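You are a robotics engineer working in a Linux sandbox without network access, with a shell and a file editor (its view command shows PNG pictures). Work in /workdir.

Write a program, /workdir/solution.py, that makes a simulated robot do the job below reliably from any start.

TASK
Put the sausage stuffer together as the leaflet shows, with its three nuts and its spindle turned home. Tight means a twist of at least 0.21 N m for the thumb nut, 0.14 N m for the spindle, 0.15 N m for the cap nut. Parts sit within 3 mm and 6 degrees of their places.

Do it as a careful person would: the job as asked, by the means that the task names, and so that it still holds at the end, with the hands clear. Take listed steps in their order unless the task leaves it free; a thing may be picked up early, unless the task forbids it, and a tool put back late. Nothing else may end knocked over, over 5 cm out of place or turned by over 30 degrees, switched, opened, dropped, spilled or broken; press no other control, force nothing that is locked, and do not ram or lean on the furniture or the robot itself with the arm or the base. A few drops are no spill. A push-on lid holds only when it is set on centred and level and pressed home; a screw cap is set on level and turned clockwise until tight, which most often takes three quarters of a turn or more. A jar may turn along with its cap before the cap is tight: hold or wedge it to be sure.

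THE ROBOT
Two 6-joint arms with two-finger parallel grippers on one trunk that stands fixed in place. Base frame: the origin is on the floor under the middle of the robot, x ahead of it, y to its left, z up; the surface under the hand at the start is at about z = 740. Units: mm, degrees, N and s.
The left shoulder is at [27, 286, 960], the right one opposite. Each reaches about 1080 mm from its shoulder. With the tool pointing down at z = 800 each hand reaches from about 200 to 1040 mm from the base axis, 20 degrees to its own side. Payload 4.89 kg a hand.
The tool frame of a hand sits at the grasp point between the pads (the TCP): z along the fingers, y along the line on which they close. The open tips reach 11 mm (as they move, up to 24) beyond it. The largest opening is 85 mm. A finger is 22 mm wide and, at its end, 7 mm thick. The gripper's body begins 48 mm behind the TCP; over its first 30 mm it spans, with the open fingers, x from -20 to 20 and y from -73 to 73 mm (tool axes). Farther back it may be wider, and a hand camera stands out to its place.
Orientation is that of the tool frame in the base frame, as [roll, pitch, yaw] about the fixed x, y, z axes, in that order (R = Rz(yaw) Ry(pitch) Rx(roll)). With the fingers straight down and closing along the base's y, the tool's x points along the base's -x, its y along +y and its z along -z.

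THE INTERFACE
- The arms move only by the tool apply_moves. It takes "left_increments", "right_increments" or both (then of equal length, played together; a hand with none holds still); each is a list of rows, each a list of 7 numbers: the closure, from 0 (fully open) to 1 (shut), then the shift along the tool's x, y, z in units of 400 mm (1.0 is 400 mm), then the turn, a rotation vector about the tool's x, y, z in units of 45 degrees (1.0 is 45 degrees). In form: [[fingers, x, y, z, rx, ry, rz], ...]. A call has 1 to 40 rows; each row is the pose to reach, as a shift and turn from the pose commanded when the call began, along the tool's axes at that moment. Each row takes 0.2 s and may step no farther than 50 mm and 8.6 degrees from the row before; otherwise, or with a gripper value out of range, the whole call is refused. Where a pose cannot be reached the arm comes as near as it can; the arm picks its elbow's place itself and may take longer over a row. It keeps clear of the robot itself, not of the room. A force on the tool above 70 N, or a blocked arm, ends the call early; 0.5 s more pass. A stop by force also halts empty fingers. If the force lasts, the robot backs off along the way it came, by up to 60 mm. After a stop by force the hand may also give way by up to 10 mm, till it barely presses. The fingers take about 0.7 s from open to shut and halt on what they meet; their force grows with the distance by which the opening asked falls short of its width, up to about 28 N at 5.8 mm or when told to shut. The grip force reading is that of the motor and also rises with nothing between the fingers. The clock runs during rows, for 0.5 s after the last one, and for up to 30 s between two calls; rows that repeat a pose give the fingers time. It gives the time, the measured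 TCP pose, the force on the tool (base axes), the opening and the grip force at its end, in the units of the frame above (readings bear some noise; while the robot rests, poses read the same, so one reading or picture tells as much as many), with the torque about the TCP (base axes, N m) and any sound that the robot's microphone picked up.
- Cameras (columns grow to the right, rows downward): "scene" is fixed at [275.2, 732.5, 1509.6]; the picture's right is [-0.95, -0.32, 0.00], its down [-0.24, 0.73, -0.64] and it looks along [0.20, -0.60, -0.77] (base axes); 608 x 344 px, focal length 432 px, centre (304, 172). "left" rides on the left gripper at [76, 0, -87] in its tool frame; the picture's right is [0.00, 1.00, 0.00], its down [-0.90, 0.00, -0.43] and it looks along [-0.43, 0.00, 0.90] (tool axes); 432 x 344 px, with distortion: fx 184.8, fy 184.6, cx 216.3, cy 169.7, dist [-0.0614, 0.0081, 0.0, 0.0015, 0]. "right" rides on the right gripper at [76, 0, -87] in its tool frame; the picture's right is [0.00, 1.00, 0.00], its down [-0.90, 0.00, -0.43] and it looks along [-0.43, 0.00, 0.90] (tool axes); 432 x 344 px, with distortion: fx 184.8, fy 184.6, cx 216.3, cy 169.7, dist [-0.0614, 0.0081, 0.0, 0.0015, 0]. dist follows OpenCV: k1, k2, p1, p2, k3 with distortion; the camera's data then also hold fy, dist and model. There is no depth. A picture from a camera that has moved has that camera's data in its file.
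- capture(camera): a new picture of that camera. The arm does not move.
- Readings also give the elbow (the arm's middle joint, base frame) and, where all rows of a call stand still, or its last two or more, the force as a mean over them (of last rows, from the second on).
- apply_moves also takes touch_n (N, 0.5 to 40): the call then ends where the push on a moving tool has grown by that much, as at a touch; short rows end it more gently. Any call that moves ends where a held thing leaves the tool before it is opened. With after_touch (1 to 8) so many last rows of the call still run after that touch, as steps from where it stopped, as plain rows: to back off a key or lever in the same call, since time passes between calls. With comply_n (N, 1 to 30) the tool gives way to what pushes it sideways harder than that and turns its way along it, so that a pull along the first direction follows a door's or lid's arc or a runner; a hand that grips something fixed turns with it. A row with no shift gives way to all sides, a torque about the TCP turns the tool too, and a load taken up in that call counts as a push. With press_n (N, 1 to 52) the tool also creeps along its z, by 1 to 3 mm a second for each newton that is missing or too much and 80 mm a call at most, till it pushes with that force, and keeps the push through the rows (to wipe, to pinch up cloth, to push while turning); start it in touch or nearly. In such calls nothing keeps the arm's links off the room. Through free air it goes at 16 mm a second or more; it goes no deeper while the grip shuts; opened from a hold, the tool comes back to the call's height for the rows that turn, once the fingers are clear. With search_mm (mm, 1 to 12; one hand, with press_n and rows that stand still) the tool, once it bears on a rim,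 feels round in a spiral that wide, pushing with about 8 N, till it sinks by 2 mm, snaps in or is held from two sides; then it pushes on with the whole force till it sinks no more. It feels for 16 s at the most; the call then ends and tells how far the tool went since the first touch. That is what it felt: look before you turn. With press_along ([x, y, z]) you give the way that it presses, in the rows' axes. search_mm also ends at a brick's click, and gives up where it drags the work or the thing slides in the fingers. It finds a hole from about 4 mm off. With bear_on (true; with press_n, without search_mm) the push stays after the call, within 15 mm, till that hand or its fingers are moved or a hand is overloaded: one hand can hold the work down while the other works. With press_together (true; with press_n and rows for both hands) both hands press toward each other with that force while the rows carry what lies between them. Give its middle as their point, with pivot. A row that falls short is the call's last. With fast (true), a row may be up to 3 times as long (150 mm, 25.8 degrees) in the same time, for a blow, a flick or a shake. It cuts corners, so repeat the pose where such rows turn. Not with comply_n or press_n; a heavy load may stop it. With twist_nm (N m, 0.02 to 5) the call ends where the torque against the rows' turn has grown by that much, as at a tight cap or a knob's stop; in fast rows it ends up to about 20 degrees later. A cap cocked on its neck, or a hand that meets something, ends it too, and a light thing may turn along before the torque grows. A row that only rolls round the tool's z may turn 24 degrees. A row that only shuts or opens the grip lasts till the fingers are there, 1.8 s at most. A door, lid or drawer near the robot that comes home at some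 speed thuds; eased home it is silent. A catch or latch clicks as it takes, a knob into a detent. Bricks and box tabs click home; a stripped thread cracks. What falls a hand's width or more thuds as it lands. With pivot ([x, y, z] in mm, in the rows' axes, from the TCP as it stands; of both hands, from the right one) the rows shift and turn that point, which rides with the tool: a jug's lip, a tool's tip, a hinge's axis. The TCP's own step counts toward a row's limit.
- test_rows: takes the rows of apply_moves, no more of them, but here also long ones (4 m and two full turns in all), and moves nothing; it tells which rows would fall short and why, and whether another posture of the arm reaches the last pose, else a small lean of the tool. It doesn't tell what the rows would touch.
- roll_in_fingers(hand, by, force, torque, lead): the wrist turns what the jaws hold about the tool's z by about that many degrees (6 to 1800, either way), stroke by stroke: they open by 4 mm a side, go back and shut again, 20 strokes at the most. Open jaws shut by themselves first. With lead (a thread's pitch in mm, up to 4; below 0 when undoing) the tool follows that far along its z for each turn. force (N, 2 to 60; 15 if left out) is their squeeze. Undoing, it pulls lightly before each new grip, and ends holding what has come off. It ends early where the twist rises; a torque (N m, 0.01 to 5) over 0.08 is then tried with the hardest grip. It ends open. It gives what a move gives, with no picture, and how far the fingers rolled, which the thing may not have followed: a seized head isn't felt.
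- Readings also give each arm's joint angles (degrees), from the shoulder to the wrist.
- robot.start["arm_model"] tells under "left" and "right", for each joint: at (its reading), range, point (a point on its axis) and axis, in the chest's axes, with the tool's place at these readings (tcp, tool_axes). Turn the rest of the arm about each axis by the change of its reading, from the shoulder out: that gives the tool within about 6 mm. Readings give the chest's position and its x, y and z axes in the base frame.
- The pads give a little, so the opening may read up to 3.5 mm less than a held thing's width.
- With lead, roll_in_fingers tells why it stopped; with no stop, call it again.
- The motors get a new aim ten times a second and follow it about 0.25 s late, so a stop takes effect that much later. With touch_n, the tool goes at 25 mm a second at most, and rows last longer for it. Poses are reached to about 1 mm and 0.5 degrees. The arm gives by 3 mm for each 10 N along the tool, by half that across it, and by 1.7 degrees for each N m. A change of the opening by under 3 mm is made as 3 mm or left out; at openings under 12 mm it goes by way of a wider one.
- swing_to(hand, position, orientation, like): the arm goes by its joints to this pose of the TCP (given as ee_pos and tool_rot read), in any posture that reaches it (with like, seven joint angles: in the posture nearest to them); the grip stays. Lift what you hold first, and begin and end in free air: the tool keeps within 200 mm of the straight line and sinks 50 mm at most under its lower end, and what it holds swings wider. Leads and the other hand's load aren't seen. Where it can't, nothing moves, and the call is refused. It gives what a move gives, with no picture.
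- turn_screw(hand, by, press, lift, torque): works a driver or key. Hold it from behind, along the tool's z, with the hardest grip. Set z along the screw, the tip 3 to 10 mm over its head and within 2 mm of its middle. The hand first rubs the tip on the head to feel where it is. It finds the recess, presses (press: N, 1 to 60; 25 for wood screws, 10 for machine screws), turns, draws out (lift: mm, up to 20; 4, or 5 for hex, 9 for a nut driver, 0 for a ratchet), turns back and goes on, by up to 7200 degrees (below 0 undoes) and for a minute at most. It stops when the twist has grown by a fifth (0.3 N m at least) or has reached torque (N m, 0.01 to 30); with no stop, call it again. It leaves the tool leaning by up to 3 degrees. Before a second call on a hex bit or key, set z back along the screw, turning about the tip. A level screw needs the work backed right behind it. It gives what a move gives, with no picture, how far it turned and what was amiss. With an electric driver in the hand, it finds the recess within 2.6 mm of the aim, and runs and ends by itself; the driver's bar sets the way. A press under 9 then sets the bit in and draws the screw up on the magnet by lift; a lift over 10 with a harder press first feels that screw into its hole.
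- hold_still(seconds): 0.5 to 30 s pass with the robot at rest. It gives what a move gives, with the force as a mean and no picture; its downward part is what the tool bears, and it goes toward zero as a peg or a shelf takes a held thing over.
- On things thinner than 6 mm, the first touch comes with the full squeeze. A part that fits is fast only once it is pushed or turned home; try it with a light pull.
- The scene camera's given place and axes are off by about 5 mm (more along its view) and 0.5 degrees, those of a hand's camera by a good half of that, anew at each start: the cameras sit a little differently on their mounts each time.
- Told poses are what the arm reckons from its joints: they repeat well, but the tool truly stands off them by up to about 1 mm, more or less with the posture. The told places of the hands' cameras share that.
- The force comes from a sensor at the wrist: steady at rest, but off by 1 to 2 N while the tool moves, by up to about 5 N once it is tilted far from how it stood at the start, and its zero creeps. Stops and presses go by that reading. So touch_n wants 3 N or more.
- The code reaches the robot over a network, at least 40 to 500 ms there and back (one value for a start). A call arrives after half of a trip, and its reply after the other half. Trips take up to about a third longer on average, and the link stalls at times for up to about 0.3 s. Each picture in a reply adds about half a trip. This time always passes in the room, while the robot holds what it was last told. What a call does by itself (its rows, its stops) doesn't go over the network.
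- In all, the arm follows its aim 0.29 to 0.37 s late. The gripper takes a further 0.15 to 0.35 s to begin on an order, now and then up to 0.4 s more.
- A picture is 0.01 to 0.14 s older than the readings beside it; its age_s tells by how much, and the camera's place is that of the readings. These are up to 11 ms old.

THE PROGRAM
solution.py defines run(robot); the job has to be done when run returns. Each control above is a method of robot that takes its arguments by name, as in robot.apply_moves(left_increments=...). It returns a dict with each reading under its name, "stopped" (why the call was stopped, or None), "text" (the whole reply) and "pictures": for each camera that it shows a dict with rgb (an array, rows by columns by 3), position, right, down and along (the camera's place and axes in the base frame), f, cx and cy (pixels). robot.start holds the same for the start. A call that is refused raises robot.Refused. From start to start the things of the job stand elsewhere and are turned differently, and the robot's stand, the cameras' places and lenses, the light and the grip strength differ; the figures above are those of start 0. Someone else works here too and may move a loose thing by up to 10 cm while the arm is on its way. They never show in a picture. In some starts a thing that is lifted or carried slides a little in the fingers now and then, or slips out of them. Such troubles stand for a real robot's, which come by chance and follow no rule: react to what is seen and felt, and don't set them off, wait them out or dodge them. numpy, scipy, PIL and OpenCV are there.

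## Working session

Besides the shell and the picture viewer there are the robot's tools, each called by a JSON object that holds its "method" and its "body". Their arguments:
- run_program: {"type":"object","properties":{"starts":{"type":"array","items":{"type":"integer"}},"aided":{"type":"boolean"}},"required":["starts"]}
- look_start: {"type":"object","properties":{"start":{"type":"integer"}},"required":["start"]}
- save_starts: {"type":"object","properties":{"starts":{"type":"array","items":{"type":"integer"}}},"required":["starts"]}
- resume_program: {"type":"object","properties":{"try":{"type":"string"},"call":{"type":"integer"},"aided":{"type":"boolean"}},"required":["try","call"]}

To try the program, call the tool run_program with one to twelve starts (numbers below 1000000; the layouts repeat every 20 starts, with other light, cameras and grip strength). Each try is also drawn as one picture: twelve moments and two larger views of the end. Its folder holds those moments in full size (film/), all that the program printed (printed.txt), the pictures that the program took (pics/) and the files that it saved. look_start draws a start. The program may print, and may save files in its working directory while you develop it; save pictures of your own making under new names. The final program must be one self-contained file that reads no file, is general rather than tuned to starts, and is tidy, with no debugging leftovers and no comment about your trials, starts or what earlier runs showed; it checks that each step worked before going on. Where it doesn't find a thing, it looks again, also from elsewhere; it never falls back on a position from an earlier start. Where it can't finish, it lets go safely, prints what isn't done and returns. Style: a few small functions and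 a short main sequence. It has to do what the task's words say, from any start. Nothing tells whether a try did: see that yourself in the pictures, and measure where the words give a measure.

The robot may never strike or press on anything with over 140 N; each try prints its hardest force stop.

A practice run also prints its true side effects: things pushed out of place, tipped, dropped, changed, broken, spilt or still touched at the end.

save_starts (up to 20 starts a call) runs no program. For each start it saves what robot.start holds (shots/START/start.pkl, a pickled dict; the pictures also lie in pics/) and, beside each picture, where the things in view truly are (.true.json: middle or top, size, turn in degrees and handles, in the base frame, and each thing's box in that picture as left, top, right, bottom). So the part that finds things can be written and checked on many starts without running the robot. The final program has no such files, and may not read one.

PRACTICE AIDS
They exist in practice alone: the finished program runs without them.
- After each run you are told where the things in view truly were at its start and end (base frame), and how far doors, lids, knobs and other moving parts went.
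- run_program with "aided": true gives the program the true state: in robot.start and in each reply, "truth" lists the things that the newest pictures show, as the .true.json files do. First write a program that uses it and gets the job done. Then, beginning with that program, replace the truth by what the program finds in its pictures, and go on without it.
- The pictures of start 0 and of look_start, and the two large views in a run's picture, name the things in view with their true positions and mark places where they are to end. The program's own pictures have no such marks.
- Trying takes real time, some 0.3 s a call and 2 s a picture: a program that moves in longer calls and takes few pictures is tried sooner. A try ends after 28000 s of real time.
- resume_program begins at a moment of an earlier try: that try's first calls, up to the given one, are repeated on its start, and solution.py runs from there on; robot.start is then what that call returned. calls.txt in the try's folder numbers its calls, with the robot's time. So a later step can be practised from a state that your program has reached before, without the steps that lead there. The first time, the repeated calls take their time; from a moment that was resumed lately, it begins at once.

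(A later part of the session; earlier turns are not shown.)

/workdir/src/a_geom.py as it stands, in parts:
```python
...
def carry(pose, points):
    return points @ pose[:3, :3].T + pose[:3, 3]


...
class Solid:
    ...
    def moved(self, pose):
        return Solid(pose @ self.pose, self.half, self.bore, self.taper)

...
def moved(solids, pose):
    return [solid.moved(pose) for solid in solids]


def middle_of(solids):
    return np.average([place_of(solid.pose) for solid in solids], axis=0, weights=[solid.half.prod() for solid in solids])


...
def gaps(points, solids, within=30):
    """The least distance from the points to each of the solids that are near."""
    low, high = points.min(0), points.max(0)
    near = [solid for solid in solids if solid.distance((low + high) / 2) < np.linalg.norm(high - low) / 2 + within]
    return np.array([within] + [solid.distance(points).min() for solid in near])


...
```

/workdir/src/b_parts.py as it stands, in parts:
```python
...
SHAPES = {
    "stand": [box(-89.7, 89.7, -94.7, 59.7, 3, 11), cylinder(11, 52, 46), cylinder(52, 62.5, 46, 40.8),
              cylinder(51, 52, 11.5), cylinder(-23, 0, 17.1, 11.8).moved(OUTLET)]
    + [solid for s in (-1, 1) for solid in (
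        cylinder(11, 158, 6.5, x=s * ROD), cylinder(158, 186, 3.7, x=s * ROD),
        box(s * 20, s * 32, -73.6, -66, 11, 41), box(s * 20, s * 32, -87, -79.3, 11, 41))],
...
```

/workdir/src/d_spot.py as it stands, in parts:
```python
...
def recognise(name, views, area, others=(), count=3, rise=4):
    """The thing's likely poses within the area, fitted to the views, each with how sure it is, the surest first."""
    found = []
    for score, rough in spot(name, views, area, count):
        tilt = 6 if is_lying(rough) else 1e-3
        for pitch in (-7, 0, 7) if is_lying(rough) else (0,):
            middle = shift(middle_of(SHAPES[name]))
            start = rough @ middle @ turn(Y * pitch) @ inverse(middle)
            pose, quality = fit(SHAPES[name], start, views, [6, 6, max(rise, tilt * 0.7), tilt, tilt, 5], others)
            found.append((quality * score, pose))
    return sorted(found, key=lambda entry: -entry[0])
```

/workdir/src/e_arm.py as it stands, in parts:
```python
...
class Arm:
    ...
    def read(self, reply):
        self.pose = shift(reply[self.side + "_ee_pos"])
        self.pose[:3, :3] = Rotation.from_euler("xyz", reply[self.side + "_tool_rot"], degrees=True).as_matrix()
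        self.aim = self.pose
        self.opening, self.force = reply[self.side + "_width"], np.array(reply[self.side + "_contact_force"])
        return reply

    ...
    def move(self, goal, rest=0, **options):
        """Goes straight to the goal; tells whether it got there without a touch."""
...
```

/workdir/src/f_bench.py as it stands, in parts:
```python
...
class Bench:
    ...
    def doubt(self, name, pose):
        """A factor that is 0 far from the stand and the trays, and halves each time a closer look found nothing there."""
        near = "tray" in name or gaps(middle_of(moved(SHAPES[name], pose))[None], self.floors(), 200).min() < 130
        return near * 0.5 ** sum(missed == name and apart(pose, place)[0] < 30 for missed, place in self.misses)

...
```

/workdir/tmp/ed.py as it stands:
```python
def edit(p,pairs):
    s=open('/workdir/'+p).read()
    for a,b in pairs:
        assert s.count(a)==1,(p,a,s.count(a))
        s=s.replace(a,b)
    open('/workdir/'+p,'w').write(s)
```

```bash
cd /workdir; cat src/e_arm.py src/f_bench.py
```

```text
# ---------------------------------------------------------------- moving an arm

class Arm:
    """One arm, moved to poses in the base frame, and the part that it holds."""

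    def __init__(self, robot, side):
        self.robot, self.side, self.sign = robot, side, 1 if side == "left" else -1
        self.mount, self.stand = np.zeros(6), None
        self.closure, self.part, self.held, self.width = 0.0, None, None, None
        self.read(robot.start)
        self.parked = self.vacated = self.over([400, 100 + 480 * self.sign, TABLE + 330])

    def read(self, reply):
        self.pose = shift(reply[self.side + "_ee_pos"])
        self.pose[:3, :3] = Rotation.from_euler("xyz", reply[self.side + "_tool_rot"], degrees=True).as_matrix()
        self.aim = self.pose
        self.opening, self.force = reply[self.side + "_width"], np.array(reply[self.side + "_contact_force"])
        return reply

    def wrist(self, pose):
        """The pose's lean, its yaw, and the wrist's angle for it, which is 0 with the camera toward the arm."""
        lean = swing(-Z, pose[:3, 2])
        out = pose[:2, 3] - [60, 420 * self.sign]
        middle = azimuth(out) + self.sign * np.degrees(np.arcsin(133 / max(np.linalg.norm(out), 140))) + 180
        angle = (azimuth((turn(-lean) @ pose)[:3, 0]) - middle + 180) % 360 - 180
        return lean, middle + angle, angle

    def over(self, place, angle=0):
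        """The pose with the fingers down at a place and the wrist at that angle."""
        _, yaw, now = self.wrist(downward(place, 0))
        return downward(place, yaw - now + angle)

    def path(self, goal):
        """Poses on a straight line to the goal that keep the wrist within its range."""
        (lean0, yaw0, _), (lean1, yaw1, _) = self.wrist(self.aim), self.wrist(goal)
        start, way = place_of(self.aim), place_of(goal) - place_of(self.aim)
        count = int(max(np.linalg.norm(way) / 40, (abs(yaw1 - yaw0) + np.linalg.norm(lean1 - lean0)) / 8)) + 1
        return [downward(start + way * t, yaw0 + (yaw1 - yaw0) * t, lean0 + (lean1 - lean0) * t)
                for t in np.arange(1, count + 1) / count]

    def play(self, poses, **options):
        """Runs through the poses; gives what stopped the arm, if anything did."""
        steps = [inverse(self.aim) @ pose for pose in poses]
        rows = [[self.closure, *map(float, place_of(step) / 400), *map(float, turn_of(step) / 45)] for step in steps]
        reply = self.read(self.robot.apply_moves(**{self.side + "_increments": rows}, **options))
        if self.part and self.opening < self.width - 3:
            part, self.part = self.part, None
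            raise Failed(f"the {part} slipped out of the fingers")
        return reply["stopped"] or ""

    def move(self, goal, rest=0, **options):
        """Goes straight to the goal; tells whether it got there without a touch."""
        poses = self.path(goal)
        while poses:
            batch, poses = poses[:18], poses[18:]
            if self.play(batch + ([] if poses else batch[-1:] * rest), **options):
                if options:
                    return False
                raise Failed(f"the {self.side} arm was stopped on its way")
            if apart(self.pose, batch[-1])[0] > 12:
                raise Failed(f"the {self.side} arm doesn't reach its aim")
            if poses or not rest:
                self.aim = batch[-1]
        return True

    def slide(self, way, **options):
        return self.move(shift(way) @ self.aim, **options)

    def approach(self, goal):
        """Goes slowly to a goal near other things, and corrects what is left."""
        if not self.move(goal, touch_n=7):
            raise Failed(f"something is in the {self.side} hand's way")
        for _ in range(3):
            self.move(goal, rest=2)
            left = inverse(goal) @ self.pose
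            if max(np.linalg.norm(place_of(left)), np.linalg.norm(turn_of(left))) < 0.35:
                break

    def press(self, way, force, poses=None, **options):
        """Pushes along a direction of the base frame."""
        return self.play(poses or [self.aim] * 3, press_n=force, press_along=(way @ self.aim[:3, :3]).tolist(), **options)

    def fingers(self, opening):
        self.closure = float(np.clip(1 - opening / 85, 0, 1))
        self.play([self.aim] * 2)

    def let_go(self, play=7):
        self.part = None
        self.fingers(self.opening + 2 * play)

    def roll(self, degrees, pitch, torque):
        """Screws on what is between the jaws; gives how far the fingers rolled and why they stopped."""
        reply = self.read(self.robot.roll_in_fingers(hand=self.side, by=degrees, lead=pitch, torque=torque))
        self.closure = float(np.clip(1 - self.opening / 85, 0, 1))
        return reply["fingers rolled"], reply["stopped"]

    def load(self):
        """The held part's solids, in the tool's frame."""
        return moved(SHAPES[self.part], self.held) if self.part else []

    def look(self):
        return View(self.robot.capture(camera=self.side)["pictures"][self.side], self.mount, self.pose, self.opening)


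# ---------------------------------------------------------------- what is on the table

WORK_AREA = np.array([[140.0, -560.0], [900.0, 780.0]])
OVER_LOOSE_THINGS = TABLE + 120
LEVEL = [4, 4, 1e-3, 1e-3, 1e-3, 4]


class Bench:
    """The arms, the loose things as they were last seen, and the stand with what is built on it."""

    def __init__(self, robot):
        self.arms = Arm(robot, "left"), Arm(robot, "right")
        self.wanted = [name for name, _, _ in STEPS]
        self.built = list(SHAPES["stand"])
        self.loose, self.misses, self.surveys, self.top = [], [], 0, 0

    def other(self, arm):
        return self.arms[arm is self.arms[0]]

    def stuffer(self, arm):
        return moved(self.built, arm.stand)

    def obstacles(self, arm):
        table = box(0, 1200, -900, 900, 0, TABLE)
        return [table, *self.stuffer(arm), *(solid for name, pose in self.loose for solid in moved(SHAPES[name], pose))]

    def floors(self):
        """The stand's plate and the trays' bottoms."""
        return [self.stuffer(self.arms[0])[0], *(SHAPES[name][0].moved(pose) for name, pose in self.loose if "tray" in name)]

    def safe_height(self, arm):
        """The TCP's height at which the hand and its load pass over everything."""
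        return TABLE + self.top + 25 + skin_of(finger_solids(arm.opening) + arm.load())[:, 2].max()

    def rise(self, arm):
        if arm.aim[2, 3] < self.safe_height(arm):
            arm.slide(Z * (self.safe_height(arm) - arm.aim[2, 3]))

    def travel(self, arm, goal):
        """Goes to the place over the goal at a safe height."""
        self.rise(arm)
        arm.move(shift(Z * max(self.safe_height(arm) - goal[2, 3], 0)) @ goal, rest=3)

    def park(self, arm):
        if apart(arm.pose, arm.parked)[0] > 10:
            self.travel(arm, arm.parked)

    def descend(self, arm, goal):
        """Goes to the goal, but no lower than over the loose things; by way of a safe height unless it is near."""
        goal = shift(Z * max(OVER_LOOSE_THINGS - goal[2, 3], 0)) @ goal
        hand, things = skin_of(hand_solids(arm.opening) + arm.load()), self.stuffer(arm)
        if apart(arm.aim, goal)[0] > 60 or min(gaps(carry(pose, hand), things).min() for pose in arm.path(goal)) < 12:
            self.travel(arm, goal)
            if gaps(carry(goal, hand), things).min() < 12:
                return
            if gaps(carry(goal, hand), things, 120).min() < 120 and not arm.move(goal, touch_n=7):
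                raise Failed(f"something is in the {arm.side} hand's way")
        arm.move(goal, rest=3)

    def view(self, arm, place, angle):
        """A picture from a place, or from as little above it as the stand allows."""
        hand, goal = skin_of(hand_solids(arm.opening) + arm.load()), arm.over(place, angle)
        while gaps(carry(goal, hand), self.stuffer(arm)).min() < 12:
            goal = shift(Z * 15) @ goal
        self.descend(arm, goal)
        return arm.look()

    def overview(self, arm):
        """Four pictures of the arm's side of the table, from other places each time."""
        self.park(self.other(arm))
        dx, dy, yaw = ((50, 50, 205), (0, 0, 180), (-50, -50, 155))[self.surveys % 3]
        views = []
        for x, y in ((420, 360), (560, 360), (560, 140), (420, 140)):
            self.travel(arm, downward([x + dx, 140 + y * arm.sign + dy, TABLE + 290], yaw))
            views.append(arm.look())
        return views

    def measure_stand(self, arm, views):
        """Finds the stand in the views, then takes its place and the camera's seat from straight above it."""
        guesses = [fit(self.built, pose, views, LEVEL) for _, pose in spot("stand", views, WORK_AREA, 3)]
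        former, arm.stand = arm.stand, max(guesses, key=lambda guess: guess[1])[0]
        place = place_of(arm.stand) * [1, 1, 0] + Z * (self.safe_height(arm) + 10)
        views = [self.view(arm, place, angle) for angle in (-100, 0, 100)]
        arm.stand, quality = fit(self.built, arm.stand, views, LEVEL, reaches=(7, 5, 4, 3, 2, 1.5, 1.5), mount_spread=[4, 4, 6, 0.5, 0.5, 0.5])
        if quality < 0.3:
            arm.stand = former
            raise Failed("the stand wasn't found")

    def stand_in_place(self, arm, view, within):
        """Whether the view shows the stand where it was measured, within so many mm and degrees."""
        pose, quality = fit(self.built, arm.stand, [view], LEVEL, moved(arm.load(), view.tool))
        change = inverse(arm.stand) @ pose
        return quality > 0.35 and np.linalg.norm([place_of(change), turn_of(change)]) < within

    def survey(self):
        """Looks over the whole table with both hands and notes the stand, the trays and the parts still wanted."""
        views = []
        self.surveys += 1
        for arm in self.arms[::-1]:
            arm.fingers(85)
            own = self.overview(arm)
            if arm.stand is None or not self.stand_in_place(arm, own[-1], 4):
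                self.measure_stand(arm, own)
            views += own
        self.loose, taken = [], self.stuffer(self.arms[0])
        for name in LOOKS:
            count = 1 if "tray" in name else self.wanted.count(name)
            guesses = recognise(name, views, WORK_AREA, count=4, rise=1e-3) if count else []
            for sure, pose in sorted(guesses, key=lambda guess: -guess[0] * self.doubt(name, guess[1])):
                solids = moved(SHAPES[name], pose)
                if count and sure * self.doubt(name, pose) > 0.03 and gaps(middle_of(solids)[None], taken).min() > 4:
                    count -= 1
                    self.loose.append((name, pose @ turn(Z * 180 * ("tray" in name and pose[0, 0] < 0))))
                    taken = taken + solids * ("tray" not in name)

    def doubt(self, name, pose):
        """A factor that is 0 far from the stand and the trays, and halves each time a closer look found nothing there."""
        near = "tray" in name or gaps(middle_of(moved(SHAPES[name], pose))[None], self.floors(), 200).min() < 130
        return near * 0.5 ** sum(missed == name and apart(pose, place)[0] < 30 for missed, place in self.misses)

    def close_views(self, arm, name, pose):
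        """Two pictures of a part from opposite sides, across it if it is long."""
        middle = middle_of(moved(SHAPES[name], pose))
        place = np.array([*middle[:2], max(OVER_LOOSE_THINGS, middle[2] + 100)])
        across = arm.wrist(downward(place, azimuth(pose[:3, 2]) + 90))[2] if is_lying(pose) else 90
        angles = np.clip([across % 180, across % 180 - 180], -150, 150)
        return [self.view(arm, place, angle) for angle in sorted(angles, key=lambda a: abs(a - arm.wrist(arm.aim)[2]))]

    def settle(self, name, pose, views):
        """Sets the pose down on what is under it, which tells the height better than pictures do, and fits the rest anew."""
        skin = carry(pose, skin_of(SHAPES[name]))
        foot = skin[skin[:, 2] < skin[:, 2].min() + 1].mean(0) - Z if is_lying(pose) else place_of(pose)
        levels = [floor.pose[2, 3] + floor.half[2] for floor in self.floors() if floor.distance(np.append(foot[:2], floor.pose[2, 3])) < 0]
        levels = (levels or [TABLE]) + [TABLE + ON_RAILS[2, 3]] * (name == "ring")
        drop = min(np.array(levels) - foot[2], key=abs)
        if name == "tube" or abs(drop) > 9:
            return pose
        tilt = 2 if is_lying(pose) and name != "clip" else 1e-3
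        return fit(SHAPES[name], shift(Z * drop) @ pose, views, [3, 3, 1e-3, tilt, tilt, 3])[0]

    def locate(self, name):
        """The exact pose of a loose part, and the arm on its side."""
        if name not in dict(self.loose):
            raise Failed(f"the {name} wasn't found")
        _, guess = self.loose.pop([found for found, _ in self.loose].index(name))
        for _ in range(3):
            middle = middle_of(moved(SHAPES[name], guess))
            arm = self.arms[int(middle[1] < self.arms[0].stand[1, 3])]
            self.park(self.other(arm))
            arm.fingers(85)
            views = self.close_views(arm, name, guess)
            found = [(sure, np.linalg.norm(middle_of(moved(SHAPES[name], pose)) - middle), pose)
                     for sure, pose in recognise(name, views, middle[:2] + [[-170], [170]], self.stuffer(arm))]
            sure, off, pose = max(found, key=lambda entry: entry[0] / (1 + entry[1] / 250))
            if sure < 0.1:
                break
            if off < 20 and abs(pose[:3, 2] @ guess[:3, 2]) > 0.85:
                return arm, self.settle(name, pose, views)
            guess = pose
        self.misses.append((name, guess))
        raise Failed(f"the {name} isn't where it was seen")
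```

```bash
cd /workdir; cat src/g_steps.py; cat build.sh; cat dev/log.py; cat L.sh dm.sh
```

```text
# ---------------------------------------------------------------- taking a part

def best_stance(arm, poses, width, opening, things):
    """The tool pose that keeps the hand, shut and open, clearest of the things and the wrist nearest its middle, with its cost."""
    hand = skin_of(hand_solids(opening) + finger_solids(width)[::3])

    def cost(pose):
        gap, angle = gaps(carry(pose, hand), things), abs(arm.wrist(pose)[2])
        return (np.maximum(8 - gap, 0) ** 2).sum() / 8 + 30 * (gap < 0.5).sum() + (angle / 120) ** 2 + 5 * max(angle - 160, 0)

    return min(((cost(pose), pose) for pose in poses), key=lambda entry: entry[0])


def seat_stance(bench, arm, name, seat, grip, width):
    return best_stance(arm, stances(name, arm.stand @ seat, dipped(name, grip)), width, min(width + 14, 85), bench.stuffer(arm))


def choose_grip(bench, arm, name, pose, seat):
    """The part's width, and the jaws' opening and tool's pose that suit both its place and its seat."""
    width, options = grips(name, is_lying(pose))
    plans = []
    for rank, grip in enumerate(options):
        depth = place_of(grip) @ grip[:3, 2]
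        later = seat_stance(bench, arm, name, seat, grip, width)[0] if is_lying(seat) == is_lying(pose) else 0
        for play in (8, 5, 2.5):
            opening = min(width + 2 * play, 85)
            cost, tool = best_stance(arm, stances(name, pose, grip), width, opening, bench.obstacles(arm))
            plans.append((cost + later + 0.6 * rank - 2 * depth + 20 / play, opening, tool))
    return width, *min(plans, key=lambda plan: plan[0])[1:]


def grasp(arm, name, pose, tool, width):
    """Goes round the part, sees that it is still there, and shuts the fingers on it."""
    arm.approach(tool)
    seen, quality = fit(SHAPES[name], pose, [arm.look()], [2, 2, 0.5, 0.3, 0.3, 2], axes=tool)
    if quality < 0.25 or apart(seen, pose)[0] > 3.5:
        raise Failed(f"the {name} has been moved")
    missed = place_of(inverse(arm.pose) @ tool) * [1, 0, 1]
    arm.fingers(width - 9)
    if abs(arm.opening - width) > 2.2:
        arm.let_go()
        raise Failed(f"the fingers didn't get the {name}")
    arm.part, arm.held, arm.width = name, shift(missed) @ inverse(tool) @ pose, arm.opening


def measure_held(arm):
    """Looks whether the held part has slid or swung between the pads, and notes where it is now.

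    The clip is edge-on to the camera, so only touch can tell that for it.
    """
    view = arm.look()
    if arm.part != "clip":
        pads = shift(Z * (tip_reach(arm.width) - 6))
        slides = (0, 0, 0), (6, 0, 0), (-6, 0, 0), (0, 6, 0), (5, 5, 0), (-5, 5, 0), (0, 0, 11), (0, 0, -11)
        starts = [arm.pose @ pads @ shift(x, 0, z) @ turn(Y * swung) @ inverse(pads) @ arm.held for x, z, swung in slides]
        pose, quality = best_fit(SHAPES[arm.part], starts, [view], [3, 0.3, 3, 0.3, 3, 0.3], axes=arm.pose)
        off, angle = apart(pose, starts[0])
        if quality > 0.35 and (off > 2.2 or angle > 3):
            arm.held = inverse(arm.pose) @ pose
    return view


def hand_over(bench, giver):
    """Passes a part that is held from its side to the other hand, which takes it from its end."""
    taker, name = bench.other(giver), giver.part
    width, (grip, *_) = grips(name, False)
    pose = shift(450, 0, TABLE + 310) @ turn(X * -45 * taker.sign) @ shift(-place_of(grip))
    bench.travel(giver, giver.over([450, 100 * giver.sign, TABLE + 300]))
    measure_held(giver)
    giver.move(stances(name, pose, inverse(giver.held))[0], rest=3)
    pose = giver.pose @ giver.held
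    tool = best_stance(taker, stances(name, pose, grip), width, 60, moved(hand_solids(giver.opening + 20), giver.pose))[1]
    taker.move(tool @ shift(Z * -140))
    views = []
    for back, spin in ((70, 50), (30, -50)):
        taker.approach(tool @ shift(Z * -back) @ turn(Z * spin))
        views.append(taker.look())
    starts = [pose @ shift(Z * along) for along in (0, -6, 6)]
    seen, _ = best_fit(SHAPES[name], starts, views, [3] * 6, moved(finger_solids(giver.opening), giver.pose))
    tool = min(stances(name, seen, grip), key=lambda stance: np.linalg.norm(turn_of(inverse(tool) @ stance)))
    taker.move(tool @ shift(Z * -30))
    taker.fingers(width + 16)
    grasp(taker, name, seen, tool, width)
    giver.let_go(10)
    giver.move(giver.aim @ shift(Z * -70))
    bench.park(giver)
    return taker


def pick_up(bench, arm, name, pose, seat):
    """Takes a part from where it lies so that it can go to its seat; gives the arm that holds it."""
    width, opening, tool = choose_grip(bench, arm, name, pose, seat)
    bench.descend(arm, tool)
    arm.fingers(opening)
    grasp(arm, name, pose, tool, width)
    if apart(pose, arm.stand @ seat)[0] < 35:
        arm.slide((arm.stand @ seat)[:3, 2] * 40)
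    else:
        arm.vacated = tool
    bench.rise(arm)
    return hand_over(bench, arm) if is_lying(pose) and not is_lying(seat) else arm


def clear_hands(bench):
    """Draws the empty hands back, and sets what a hand holds down at the place that it last vacated."""
    for arm in sorted(bench.arms, key=lambda arm: bool(arm.part)):
        if arm.part:
            bench.travel(arm, arm.vacated)
            arm.slide(Z * (TABLE - arm.aim[2, 3]), touch_n=4)
            arm.let_go()
        if apart(arm.pose, arm.parked)[0] > 10:
            arm.move(arm.aim @ shift(Z * -50))
            bench.park(arm)


# ---------------------------------------------------------------- putting it on

def line_up(bench, arm, seat, depth, aside):
    """Brings the held part to just before the way into its seat; gives the tool's pose for the seated part.

    `aside` shifts that pose the way in which the part can slide between the pads.
    """
    def plan():
        goal = seat_stance(bench, arm, arm.part, seat, inverse(arm.held), arm.width)[1]
        out = (arm.stand @ seat)[:3, 2]
        goal = shift(np.cross(goal[:3, 1], out) * aside) @ goal
        return goal, shift(out * (depth + 12)) @ goal

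    bench.travel(arm, plan()[1])
    if not bench.stand_in_place(arm, measure_held(arm), 2.5):
        bench.measure_stand(arm, bench.overview(arm))
    for _ in range(4):
        held, (goal, before) = arm.held, plan()
        if np.linalg.norm(turn_of(inverse(arm.aim) @ goal)) > 12 or np.linalg.norm((before - arm.aim)[:2, 3]) > 15:
            bench.travel(arm, before)
        arm.approach(before)
        measure_held(arm)
        if arm.held is held:
            return goal
    raise Failed(f"the {arm.part} keeps sliding in the fingers")


def push_in(arm, goal, way, search):
    """Pushes the held part toward the goal, feeling round if it meets a rim; tells whether it went in."""
    def short():
        return (place_of(goal) - place_of(arm.pose)) @ way

    arm.slide(way * (short() + 8), touch_n=5)
    if search and short() > 2:
        if "sank" not in arm.press(way, 9, search_mm=search) and short() > 2:
            return False
        arm.slide(way * (short() + 8), touch_n=5)
    return short() < 9


def lay_in_ring(arm, goal):
    """Drops the ring into the cup, and sweeps in what may have stayed on the rim."""
    inward = unit((place_of(goal @ arm.held) - place_of(goal)) * [1, 1, 0])
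    arm.move(shift(Z * -15) @ goal, touch_n=4)
    arm.slide(Z * 1.5)
    arm.let_go()
    arm.slide(inward * 14, touch_n=3.5)


def catch_thread(arm):
    """Gives the held part its first third of a turn; tells whether it then withstands a light pull."""
    axis = arm.pose @ arm.held
    arm.press(-Z, 4, [axis @ turn(Z * -angle) @ inverse(axis) @ arm.aim for angle in range(8, 121, 8)])
    return not arm.slide(Z * 5, touch_n=4)


def tighten(arm, name, seat, left):
    """Screws a part down to its seat till the twist is reached; `left` is about how many degrees that takes."""
    pitch, torque = THREADS[name]
    grip = grips(name, False)[1][0]
    while left > -900:
        arm.move(arm.over(carry(seat, place_of(grip)) + Z * pitch * max(left, 0) / 360), rest=2)
        rolled, stopped = arm.roll(1800, pitch, torque)
        left -= max(rolled, 200)
        if stopped and "torque asked" in stopped and left < 600:
            return
    raise Failed(f"the {name} doesn't get tight")


def put_on(bench, arm, seat, depth):
    """Puts the held part into its seat, screws it home if it has a thread, and lets go of it."""
    name, threaded = arm.part, arm.part in THREADS
    start = seat @ shift(Z * THREADS[name][0] * THREAD_TURNS) if threaded else seat
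    for aside, search in ((0, 0 if threaded else 3), (0, 4), (5, 4), (-5, 4)):
        goal = line_up(bench, arm, start, depth, aside)
        way = -(arm.stand @ seat)[:3, 2]
        if name == "ring":
            return lay_in_ring(arm, goal)
        if push_in(arm, goal, way, search):
            if not threaded:
                arm.press(way, 10)
                return arm.let_go()
            if catch_thread(arm):
                arm.let_go()
                return tighten(arm, name, arm.stand @ seat, THREAD_TURNS * 360 - 120)
        arm.slide(-way * (depth + 12))
    raise Failed(f"the {name} doesn't go into its seat")


def is_seated(pose, seat):
    off, tilt = apart(pose, seat)
    return off < 3.5 and tilt < 5


def find_at_seat(bench, arm, name, seat, just_put):
    """The part's pose if it is seen in or just before its seat, else None; looks from one side after another."""
    def seen():
        return quality > 0.3 if just_put else quality > 0.42 and max(tint(name, pose, view, stuffer) for view in views) > 0.09

    stuffer, spread = bench.stuffer(arm), [2, 2, 3, 3, 3, 1]
    if just_put:
        arm.move(shift(Z * 60) @ arm.aim, rest=3)
    skin = carry(seat, skin_of(SHAPES[name]))
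    place = np.append(skin.mean(0)[:2], skin[:, 2].max() + 70)
    views = [arm.look() if just_put else bench.view(arm, place, 0)]
    for angle in (-100, 100, None):
        pose, quality = fit(SHAPES[name], seat, views, spread, stuffer, axes=seat)
        if seen() and is_seated(pose, seat):
            return pose
        if angle:
            views.append(bench.view(arm, place, angle))
    starts = [seat @ shift(Z * out) for out in range(0, 31, 6)]
    pose, quality = best_fit(SHAPES[name], starts, views, [5, 5, 4, 8, 8, 3], stuffer, seat)
    return pose if seen() else None


def recover(bench, name, seat):
    """After a mishap, looks whether the part is at its seat, and screws it home if it is on its thread."""
    clear_hands(bench)
    arm = bench.arms[0]
    seat = arm.stand @ seat
    pose = find_at_seat(bench, arm, name, seat, False)
    if pose is not None and name in THREADS and np.linalg.norm((pose - seat)[:2, 3]) < 4:
        arm.fingers(END_GRIPS[name][0] + 14)
        tighten(arm, name, seat, max(pose[2, 3] - seat[2, 3], 0) / THREADS[name][0] * 360)
        pose = find_at_seat(bench, arm, name, seat, True)
    return arm, pose


def assemble(bench, name, seat, depth):
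    """One step of the leaflet; after a mishap it goes on from wherever the part is then."""
    bench.top = skin_of(bench.built + moved(SHAPES[name], seat @ shift(Z * 12)))[:, 2].max()
    for attempt in range(6):
        try:
            arm, pose = recover(bench, name, seat) if attempt and bench.loose else (None, None)
            if pose is None:
                if attempt or not bench.loose:
                    bench.survey()
                arm, pose = bench.locate(name)
            if not is_seated(pose, arm.stand @ seat):
                arm = pick_up(bench, arm, name, pose, seat)
                put_on(bench, arm, seat, depth)
                pose = find_at_seat(bench, arm, name, arm.stand @ seat, True)
            if pose is not None and is_seated(pose, arm.stand @ seat):
                bench.built += moved(SHAPES[name], seat)
                return bench.wanted.remove(name)
            print(f"the {name} isn't in its seat")
        except Failed as mishap:
            print(mishap)
    raise Failed(f"the {name} can't be put on")


def run(robot):
    bench = Bench(robot)
    try:
        for name, seat, depth in STEPS:
            assemble(bench, name, seat, depth)
        print("The sausage stuffer is put together.")
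    except (Failed, robot.Refused) as reason:
        print(f"Stopped: {reason}. Not put on: {', '.join(bench.wanted)}.")
    try:
        clear_hands(bench)
    except (Failed, robot.Refused) as reason:
        print(f"The hands may not be clear: {reason}.")
#!/bin/bash
# build.sh [dev files...]
cd /workdir; cat src/*.py > solution.py; for f in "$@"; do cat dev/$f.py >> solution.py; done; python3 -m py_compile solution.py

# ======== development hooks
TN={**NAMES,'blue tray':'barrel tray','green tray':'spindle tray'}
CEN={'stand':[0,-17.5,93],'tube':[0,0,53.3],'spindle':[0,0,49],'clip':[0,0,29],'ring':[0,0,2.5],'barrel':[0,0,42.5],'piston':[0,0,19],'cover':[0,0,11],'yoke':[0,0,8],'thumb nut':[0,0,6.5],'hand grip':[0,0,8],'cap nut':[0,0,8.5]}
_SPY=[None]; _B=[None]
def err(name,pose):
    tr=_TRUTH.get(TN.get(name,name))
    if not tr or pose is None: return ''
    c=carry(pose,np.array(CEN.get(name,[0,0,12]),float)); t=min(tr,key=lambda t:np.linalg.norm(c-t['centre']))
    return 'err%s tilt%s'%(np.round(c-t['centre'],1),t['tilt'])
def nameof(solids): return next((n for n,s in SHAPES.items() if s is solids),'stand')
def log(*a): print('[%d %.0fs]'%(_SPY[0].n,_SPY[0].t),*a)
_fit=fit; _LAST=[]
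def fit(solids,pose,views,spread,*a,**k):
    p,q=_fit(solids,pose,views,spread,*a,**k); who=sys._getframe(1).f_code.co_name; n=nameof(solids)
    if who in('recognise','<listcomp>','best_fit') or (who=='measure_stand' and 'mount_spread' not in k): return p,q
    d=inverse(pose)@p
    log('  fit',who,n,'q%.2f'%q,'d',np.round(place_of(p)-place_of(pose),1),np.round(turn_of(d),1),err(n,p),len(views))
    show('%s %s %.2f'%(who,n,q),views[-1],moved(solids,p),a[0] if a else (),p); return p,q
_bf=best_fit
def best_fit(solids,starts,views,spread,*a,**k):
    p,q=_bf(solids,starts,views,spread,*a,**k); who=sys._getframe(1).f_code.co_name; n=nameof(solids); t=views[-1].tool
    log('  '+('held' if who=='measure_held' else 'best '+who),n,'q%.2f'%q,np.round((place_of(p)-place_of(starts[0]))@t[:3,:3],1),np.round(turn_of(inverse(t)@p@inverse(starts[0])@t),1),err(n,p),'(was %s)'%err(n,starts[0]).split(' tilt')[0][3:])
    show('%s %s %.2f'%('held' if who=='measure_held' else who,n,q),views[-1],moved(solids,p),a[0] if a else (),p); return p,q
_rec=recognise
def recognise(name,views,area,*a,**k):
    F=_rec(name,views,area,*a,**k)
    if len(views)<4:
        log('  recognise',name,' | '.join('%.2f %s %s %s'%(s,np.round(place_of(p)),np.round(p[:3,2],2),err(name,p)) for s,p in F[:2]))
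        for v in views: show('rec %s %.2f'%(name,F[0][0]),v,moved(SHAPES[name],F[0][1]),(),F[0][1])
    return F
_sv=Bench.survey
def _survey(self):
    _sv(self); log('survey',[a.mount for a in self.arms]); print('     '+'; '.join('%s %s'%(n,err(n,p) or np.round(place_of(p))) for n,p in self.loose))
Bench.survey=_survey
_cg=choose_grip
def choose_grip(bench,arm,name,pose,seat):
    r=_cg(bench,arm,name,pose,seat); w,o,t=r
    log('  grip',name,np.round(place_of(inverse(pose)@t@shift(Z*tip_reach(w))),1),'open',o,'angle %.0f'%arm.wrist(t)[2],'gaps',np.sort(gaps(carry(t,skin_of(hand_solids(o))),bench.obstacles(arm)))[:3].round(1)); return r
_pi=push_in
def push_in(arm,goal,way,search):
    r=_pi(arm,goal,way,search); log('  push_in',r,'left',np.round(place_of(goal)-place_of(arm.pose),1),'angle %.0f'%arm.wrist(goal)[2],'gap',gaps(carry(goal,skin_of(hand_solids(min(85,arm.width+14)))),_B[0].stuffer(arm)).min().round(1)); return r
_as=assemble
def assemble(bench,name,seat,depth):
    _B[0]=bench; k=len(STEPS)-len(bench.wanted)
    pickle.dump(dict(arms=[{a:b for a,b in arm.__dict__.items() if a!='robot'} for arm in bench.arms],k=k,loose=bench.loose,misses=bench.misses,surveys=bench.surveys),open('state%d.pkl'%k,'wb'))
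    log('STEP',k,name); _as(bench,name,seat,depth)
    log('DONE',name,err(name,bench.arms[0].stand@seat))
_run=run
def restore(robot,folder,k):
    _SPY[0]=robot=Spy(robot); bench=Bench(robot); st=pickle.load(open(glob.glob('/workdir/runs/%s/state%d.pkl'%(folder,k))[0],'rb'))
    for arm,d in zip(bench.arms,st['arms']): arm.__dict__.update(d); arm.read(robot.start)
    bench.loose,bench.misses,bench.surveys=st['loose'],st['misses'],st['surveys']
    for name,seat,_ in STEPS[:k]: bench.built+=moved(SHAPES[name],seat); bench.wanted.remove(name)
    bench.top=skin_of(bench.built)[:,2].max()
    _B[0]=bench; return robot,bench
def run(robot):
    _SPY[0]=Spy(robot)
    try: _run(_SPY[0])
    except Exception:
        import traceback; print('CRASH',traceback.format_exc())
    print('-'*3000)
_gr=grasp
def grasp(arm,name,*a):
    try: _gr(arm,name,*a)
    finally: log('  width',name,arm.opening)
#!/bin/bash
# L.sh run first last [width] [pattern]
grep -v '^\.$\|^---\|^     blue' /workdir/runs/$1/printed.txt | grep -E "${5:-.}" | sed -E "s,; the commanded pose is now the measured one,,; s,stopped in row [0-9]+ .[a-z]+ hand.: ,,; s,it sank and bears again. or is held from two sides,SANK,; s,the (left|right) tool went since the first touch:,went,; s, t=\[[^]]*\],,; s, +, ,g" | cut -c1-${4:-200} | sed -n "$2,$3p"
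#!/bin/bash
# dm.sh run first last [cols] [scale]
cd /workdir; d=$(ls -d runs/$1* | head -1); f=""; for i in $(seq $2 $3); do n=$d/$(printf d%03d.png $i); [ -f $n ] && f="$f $n"; done
python3 - ${4:-4} ${5:-1} $f <<'P'
import sys,cv2,numpy as np
c=int(sys.argv[1]); s=float(sys.argv[2]); ims=[cv2.resize(cv2.imread(f),None,fx=s,fy=s,interpolation=cv2.INTER_AREA) for f in sys.argv[3:]]
c=min(c,len(ims))
while len(ims)%c: ims.append(ims[0]*0)
cv2.imwrite('tmp/a.png',np.vstack([np.hstack(ims[i:i+c]) for i in range(0,len(ims),c)]))
P
```

```bash
cd /workdir; cat > tmp/e1.py <<'E'
exec(open('/workdir/tmp/ed.py').read())
edit('src/d_spot.py',[("found.append((quality * score, pose))","found.append((score * quality ** 3, pose))")])
edit('src/f_bench.py',[
("sure * self.doubt(name, pose) > 0.03","sure * self.doubt(name, pose) > 0.008"),
("if sure < 0.1:","if sure < 0.02:"),
("((420, 360), (560, 360), (560, 140), (420, 140))","((385, 360), (560, 360), (560, 140), (385, 140))"),
('''        """A factor that is 0 far from the stand and the trays, and halves each time a closer look found nothing there."""
        near = "tray" in name or gaps(middle_of(moved(SHAPES[name], pose))[None], self.floors(), 200).min() < 130
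        return near * 0.5 ** sum(''','''        """A factor that is 0 far from the trays and on the leaflet behind them, and falls when a closer look found nothing."""
        middle, floors = middle_of(moved(SHAPES[name], pose)), self.floors()
        near = "tray" in name or gaps(middle[None], floors, 200).min() < 130 and middle[0] < floors[-1].pose[0, 3] + 220
        return near * 0.3 ** sum('''),
("if gaps(carry(goal, hand), things, 120).min() < 120 and not arm.move(goal, touch_n=7):","if not arm.move(goal, touch_n=7):"),
])
E
python3 tmp/e1.py; ./build.sh harness log; cat dev/harness.py; ls runs | tail -20; cat dev/t1.py
```

```text
# ======== development harness
import pickle, glob, os, sys, time as _t
np.set_printoptions(precision=2, suppress=True, linewidth=160)
_N=[0]; _ROBOT=[None]; _TRUTH={}
NAMES={'stand':'stuffer stand','tube':'stuffing tube','clip':'locking clip','ring':'sealing ring','barrel':'filled barrel','cover':'barrel cover'}
def true(name,k=0):
    return _TRUTH[NAMES.get(name,name)][k]
def _note(r):
    got={}
    for t in r.get('truth') or []: got.setdefault(t['name'],[]).append(t)
    _TRUTH.update(got)
class Spy:
    def __init__(s,robot): s.r=robot; s.start=robot.start; s.Refused=robot.Refused; s.n=0; s.t=0; _note(robot.start)
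    def __getattr__(s,name):
        f=getattr(s.r,name)
        def g(**kw):
            r=f(**kw); s.n+=1; s.t=r.get('time_s',s.t); _note(r)
            extra={k:(np.round(v,2).tolist() if isinstance(v,(list,float)) else v) for k,v in kw.items() if not k.endswith('increments')}
            side=kw.get('hand') or ('left' if 'left_increments' in kw else 'right')
            if name not in('capture','test_rows') and (r['stopped'] or set(extra)-{'touch_n'}):
                known=('time_s','left_','right_','chest','left joints','right joints','truth')
                txt=' | '.join(l for l in r['text'].split('\n') if l and not l.startswith(known))
                txt=txt.replace('the force on the tool changed by as much as was asked; the commanded pose now lies on the row\'s line, as far along as the tool got','touch'); extra.pop('press_along',0)
                print(f"    #{s.n} {name[:5]} {side} {extra} p={r[side+'_ee_pos']} f={r[side+'_contact_force']} t={r[side+'_wrist_torque']} w={r[side+'_width']} :: {txt}")
            else:
                for l in r.get('text','').split('\n'):
                    if 'sound' in l or 'heard' in l: print(f'  #{s.n}',l)
            return r
        return g
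def overlay(view,solids,others=(),s=3):
    pts,_,w=visible_edges(view,solids,others)
    uv=view.pixels(pts) if len(pts) else np.array([[216,170.]])
    c=(uv.min(0)+uv.max(0))/2; h=int(np.clip((uv.max(0)-uv.min(0)).max()/2+12,50,170)); s=420/(2*h)
    M=np.array([[-s,0,210+s*c[0]],[0,-s,210+s*c[1]]])
    im=cv2.warpAffine(view.rgb,M,(420,420),flags=cv2.INTER_CUBIC); im=np.clip(255*(im/255.)**0.7,0,255).astype(np.uint8)
    for p,k in zip(uv@M[:,:2].T+M[:,2],w): cv2.circle(im,(int(p[0]*16),int(p[1]*16)),14,(0,255,255) if k>.5 else (255,0,255),-1,cv2.LINE_AA,4)
    return im
def show(label,view,solids,others=(),pose=None):
    im=overlay(view,solids,others); _N[0]+=1
    cv2.putText(im,'%d %s'%(_N[0],label),(3,14),0,0.5,(255,255,0),1); cv2.imwrite('d%03d.png'%_N[0],im[:,:,::-1])
    pickle.dump(dict(label=label,pose=pose,view={k:v for k,v in view.__dict__.items() if k in('rgb','tool','mount','focal','centre','lens')},hand=[h.__dict__ for h in view.hand],solids=[h.__dict__ for h in solids],others=[h.__dict__ for h in others]),open('d%03d.pkl'%_N[0],'wb'))
def ps(pose): return '%s %s'%(np.round(place_of(pose),1),np.round(Rotation.from_matrix(pose[:3,:3]).as_euler('xyz',degrees=True),1))
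def shot(robot,cam,name):
    cv2.imwrite(name+'.png',robot.capture(camera=cam)['pictures'][cam]['rgb'][:,:,::-1])
017_start0
017_start19
017_start2
017_start7
018_start0
018_start1
018_start19
018_start2
018_start4
018_start6
018_start7
018_start9
019_start1
019_start19
019_start2
019_start4
019_start6
019_start7
020_start2
021_start2

def run(robot):
    robot,bench=restore(robot,'019_start2',2)
    try:
        for name,seat,depth in STEPS[2:4]: assemble(bench,name,seat,depth)
    except Exception:
        import traceback; print('CRASH',traceback.format_exc())
```

```bash
cd /workdir; ./build.sh harness log t1
```

```text
(no output)
```

{"method": "resume_program", "body": {"try": "019_start2", "call": 145, "aided": true}}

```text
start 2: the program ran to its end; ended at 526 s after 57 calls; force stops 0; side effects: none; picture: runs/022_start2/film.png
truly, at the start (base frame, mm): stuffer stand middle [436.0, 59.0, 833.0], turned 24.0 degrees; sealing ring middle [345.0, 385.0, 754.0], turned -90.0 degrees; filled barrel middle [500.0, 385.0, 786.0], turned -90.0 degrees; piston middle [323.0, -153.0, 763.0], turned -87.0 degrees; barrel cover middle [513.0, -144.0, 755.0], turned -87.0 degrees; yoke middle [472.0, -307.0, 752.0], turned 4.0 degrees; hand grip middle [416.0, -144.0, 752.0], turned -87.0 degrees; stuffing tube middle [495.0, 239.0, 757.0], turned -148.0 degrees; locking clip middle [345.0, 260.0, 773.0], turned -90.0 degrees; thumb nut middle [319.0, -249.0, 750.0], turned -87.0 degrees; thumb nut middle [344.0, -345.0, 750.0], turned 168.0 degrees; spindle middle [412.0, -255.0, 756.0], turned -100.0 degrees; cap nut middle [567.0, -226.0, 752.0], turned 138.0 degrees; sausage stuffer leaflet middle [723.0, 6.0, 873.0], turned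 -86.0 degrees; salt shaker middle [700.0, -720.0, 898.0], turned -90.0 degrees; spindle tray middle [422.0, -218.0, 753.0], turned -87.0 degrees
truly, at the end (base frame, mm): stuffer stand middle [436.0, 59.0, 833.0], turned 24.0 degrees; filled barrel middle [429.0, 75.0, 839.0], turned -126.0 degrees; piston middle [323.0, -153.0, 763.0], turned -87.0 degrees; barrel cover middle [513.0, -144.0, 755.0], turned -87.0 degrees; yoke middle [472.0, -307.0, 752.0], turned 4.0 degrees; hand grip middle [416.0, -144.0, 752.0], turned -87.0 degrees; stuffing tube middle [467.0, -12.0, 771.0], turned 26.0 degrees; locking clip middle [460.0, 5.0, 783.0], turned 24.0 degrees; thumb nut middle [319.0, -249.0, 750.0], turned -87.0 degrees; thumb nut middle [344.0, -345.0, 750.0], turned 168.0 degrees; spindle middle [412.0, -255.0, 756.0], turned -100.0 degrees; cap nut middle [567.0, -226.0, 752.0], turned 138.0 degrees; barrel tray middle [430.0, 325.0, 752.0], turned -90.0 degrees; sausage stuffer leaflet middle [723.0, 6.0, 873.0], turned -86.0 degrees; spindle tray middle [422.0, -218.0, 753.0], turned -87.0 degrees
[0 0s] STEP 2 ring
[9 418s]   recognise ring 0.46 [345. 385. 751.] [0. 0. 1.] err[-0.1  0.1 -0.2] tilt0 | 0.42 [345. 385. 751.] [0. 0. 1.] err[-0.1  0.1 -0.3] tilt0
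[9 418s]   fit settle ring q0.82 d [0. 0. 0.] [0. 0. 0.] err[-0.1  0.1  0.5] tilt0 2
[9 418s]   grip ring [35.   0.  -4.5] open 27 angle -13 gaps [4.1 7.7 8.1]
[16 437s]   fit grasp ring q0.79 d [ 0.2 -0.  -0.4] [-0.  0. -0.] err[0.1 0.1 0.1] tilt0 1
[17 440s]   width ring 11.2
[20 445s]   held ring q0.84 [-1.4 -0.2  1.3] [-0.1 -0.8 -0. ] err[ 0.9  0.2 -1.3] tilt9 (was [ 0.   1.4 -0.1])
[20 445s]   fit stand_in_place stand q0.73 d [0.  0.1 0. ] [ 0.   0.  -0.2] err[-0.2  0.1  0. ] tilt0 1
[25 457s]   held ring q0.82 [-1.4 -0.2  1.6] [-0.1 -1.1 -0. ] err[ 0.1  0.5 -1.6] tilt9 (was [-0.7  1.6 -0.1])
    #26 apply left {'touch_n': 4} p=[411.3, 48.8, 827.9] f=[0.1, 0.5, 1.1] t=[-0.09, 0.02, -0.02] w=11.2 :: stopped in row 1 (left hand): touch
[31 466s]   fit find_at_seat ring q0.78 d [ 0.6 -0.2 -2.3] [-1.5 -1.   0. ] err[ 0.2 -0.2 -1.8] tilt0 1
[31 466s] DONE ring err[-0.3 -0.   0.5] tilt0
[31 466s] STEP 3 barrel
[40 487s]   recognise barrel 0.18 [500. 385. 744.] [0. 0. 1.] err[-0.2 -0.   0.2] tilt0 | 0.00 [507. 422. 744.] [0. 0. 1.] err[ 7.3 37.3  0.6] tilt0
[40 487s]   fit settle barrel q0.65 d [-0.  0.  0.] [0. 0. 0.] err[-0.2  0.   0.5] tilt0 2
[40 487s]   grip barrel [ 0.  0. 55.] open 85 angle 2 gaps [30.  53.2 57.2]
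[45 499s]   fit grasp barrel q0.62 d [ 0.3  0.8 -0.8] [0.2 0.3 0. ] err[-0.   0.6 -0.3] tilt0 1
[46 502s]   width barrel 79.9
[49 508s]   held barrel q0.77 [-0.2  0.2  0.7] [-0.1  0.   0. ] err[-0.1 -0.  -0.2] tilt1 (was [-0.3  0.   0.5])
[49 508s]   fit stand_in_place stand q0.72 d [ 0.1 -0.4  0. ] [ 0.   0.  -0.5] err[-0.1 -0.5  0. ] tilt0 1
[52 517s]   held barrel q0.79 [0.1 0.2 0.4] [-0.2  0.2  0. ] err[-0.1  0.2 -0.4] tilt0 (was [-0.2  0.1 -0. ])
    #53 apply left {'touch_n': 5} p=[429.4, 75.3, 865.2] f=[0.7, 0.8, -2.0] t=[-0.14, -0.02, 0.01] w=79.9 :: stopped in row 1 (left hand): touch
[53 519s]   push_in True left [-0.7 -0.3 -0.2] angle 7 gap 23.0
    #54 apply left {'press_n': 10} p=[429.3, 75.3, 865.1] f=[-1.6, 1.8, 5.2] t=[-0.09, -0.08, 0.0] w=79.9 :: 
[57 525s]   fit find_at_seat barrel q0.65 d [-2.3 -0.7 -0.7] [0.2 2.2 0. ] err[-1.1 -0.1 -0.3] tilt0 1
[57 525s] DONE barrel err[-0.3 -0.   0.5] tilt0
```

```bash
cd /workdir; ./build.sh harness log; cp -r src tmp/src_023
```

```text
(no output)
```

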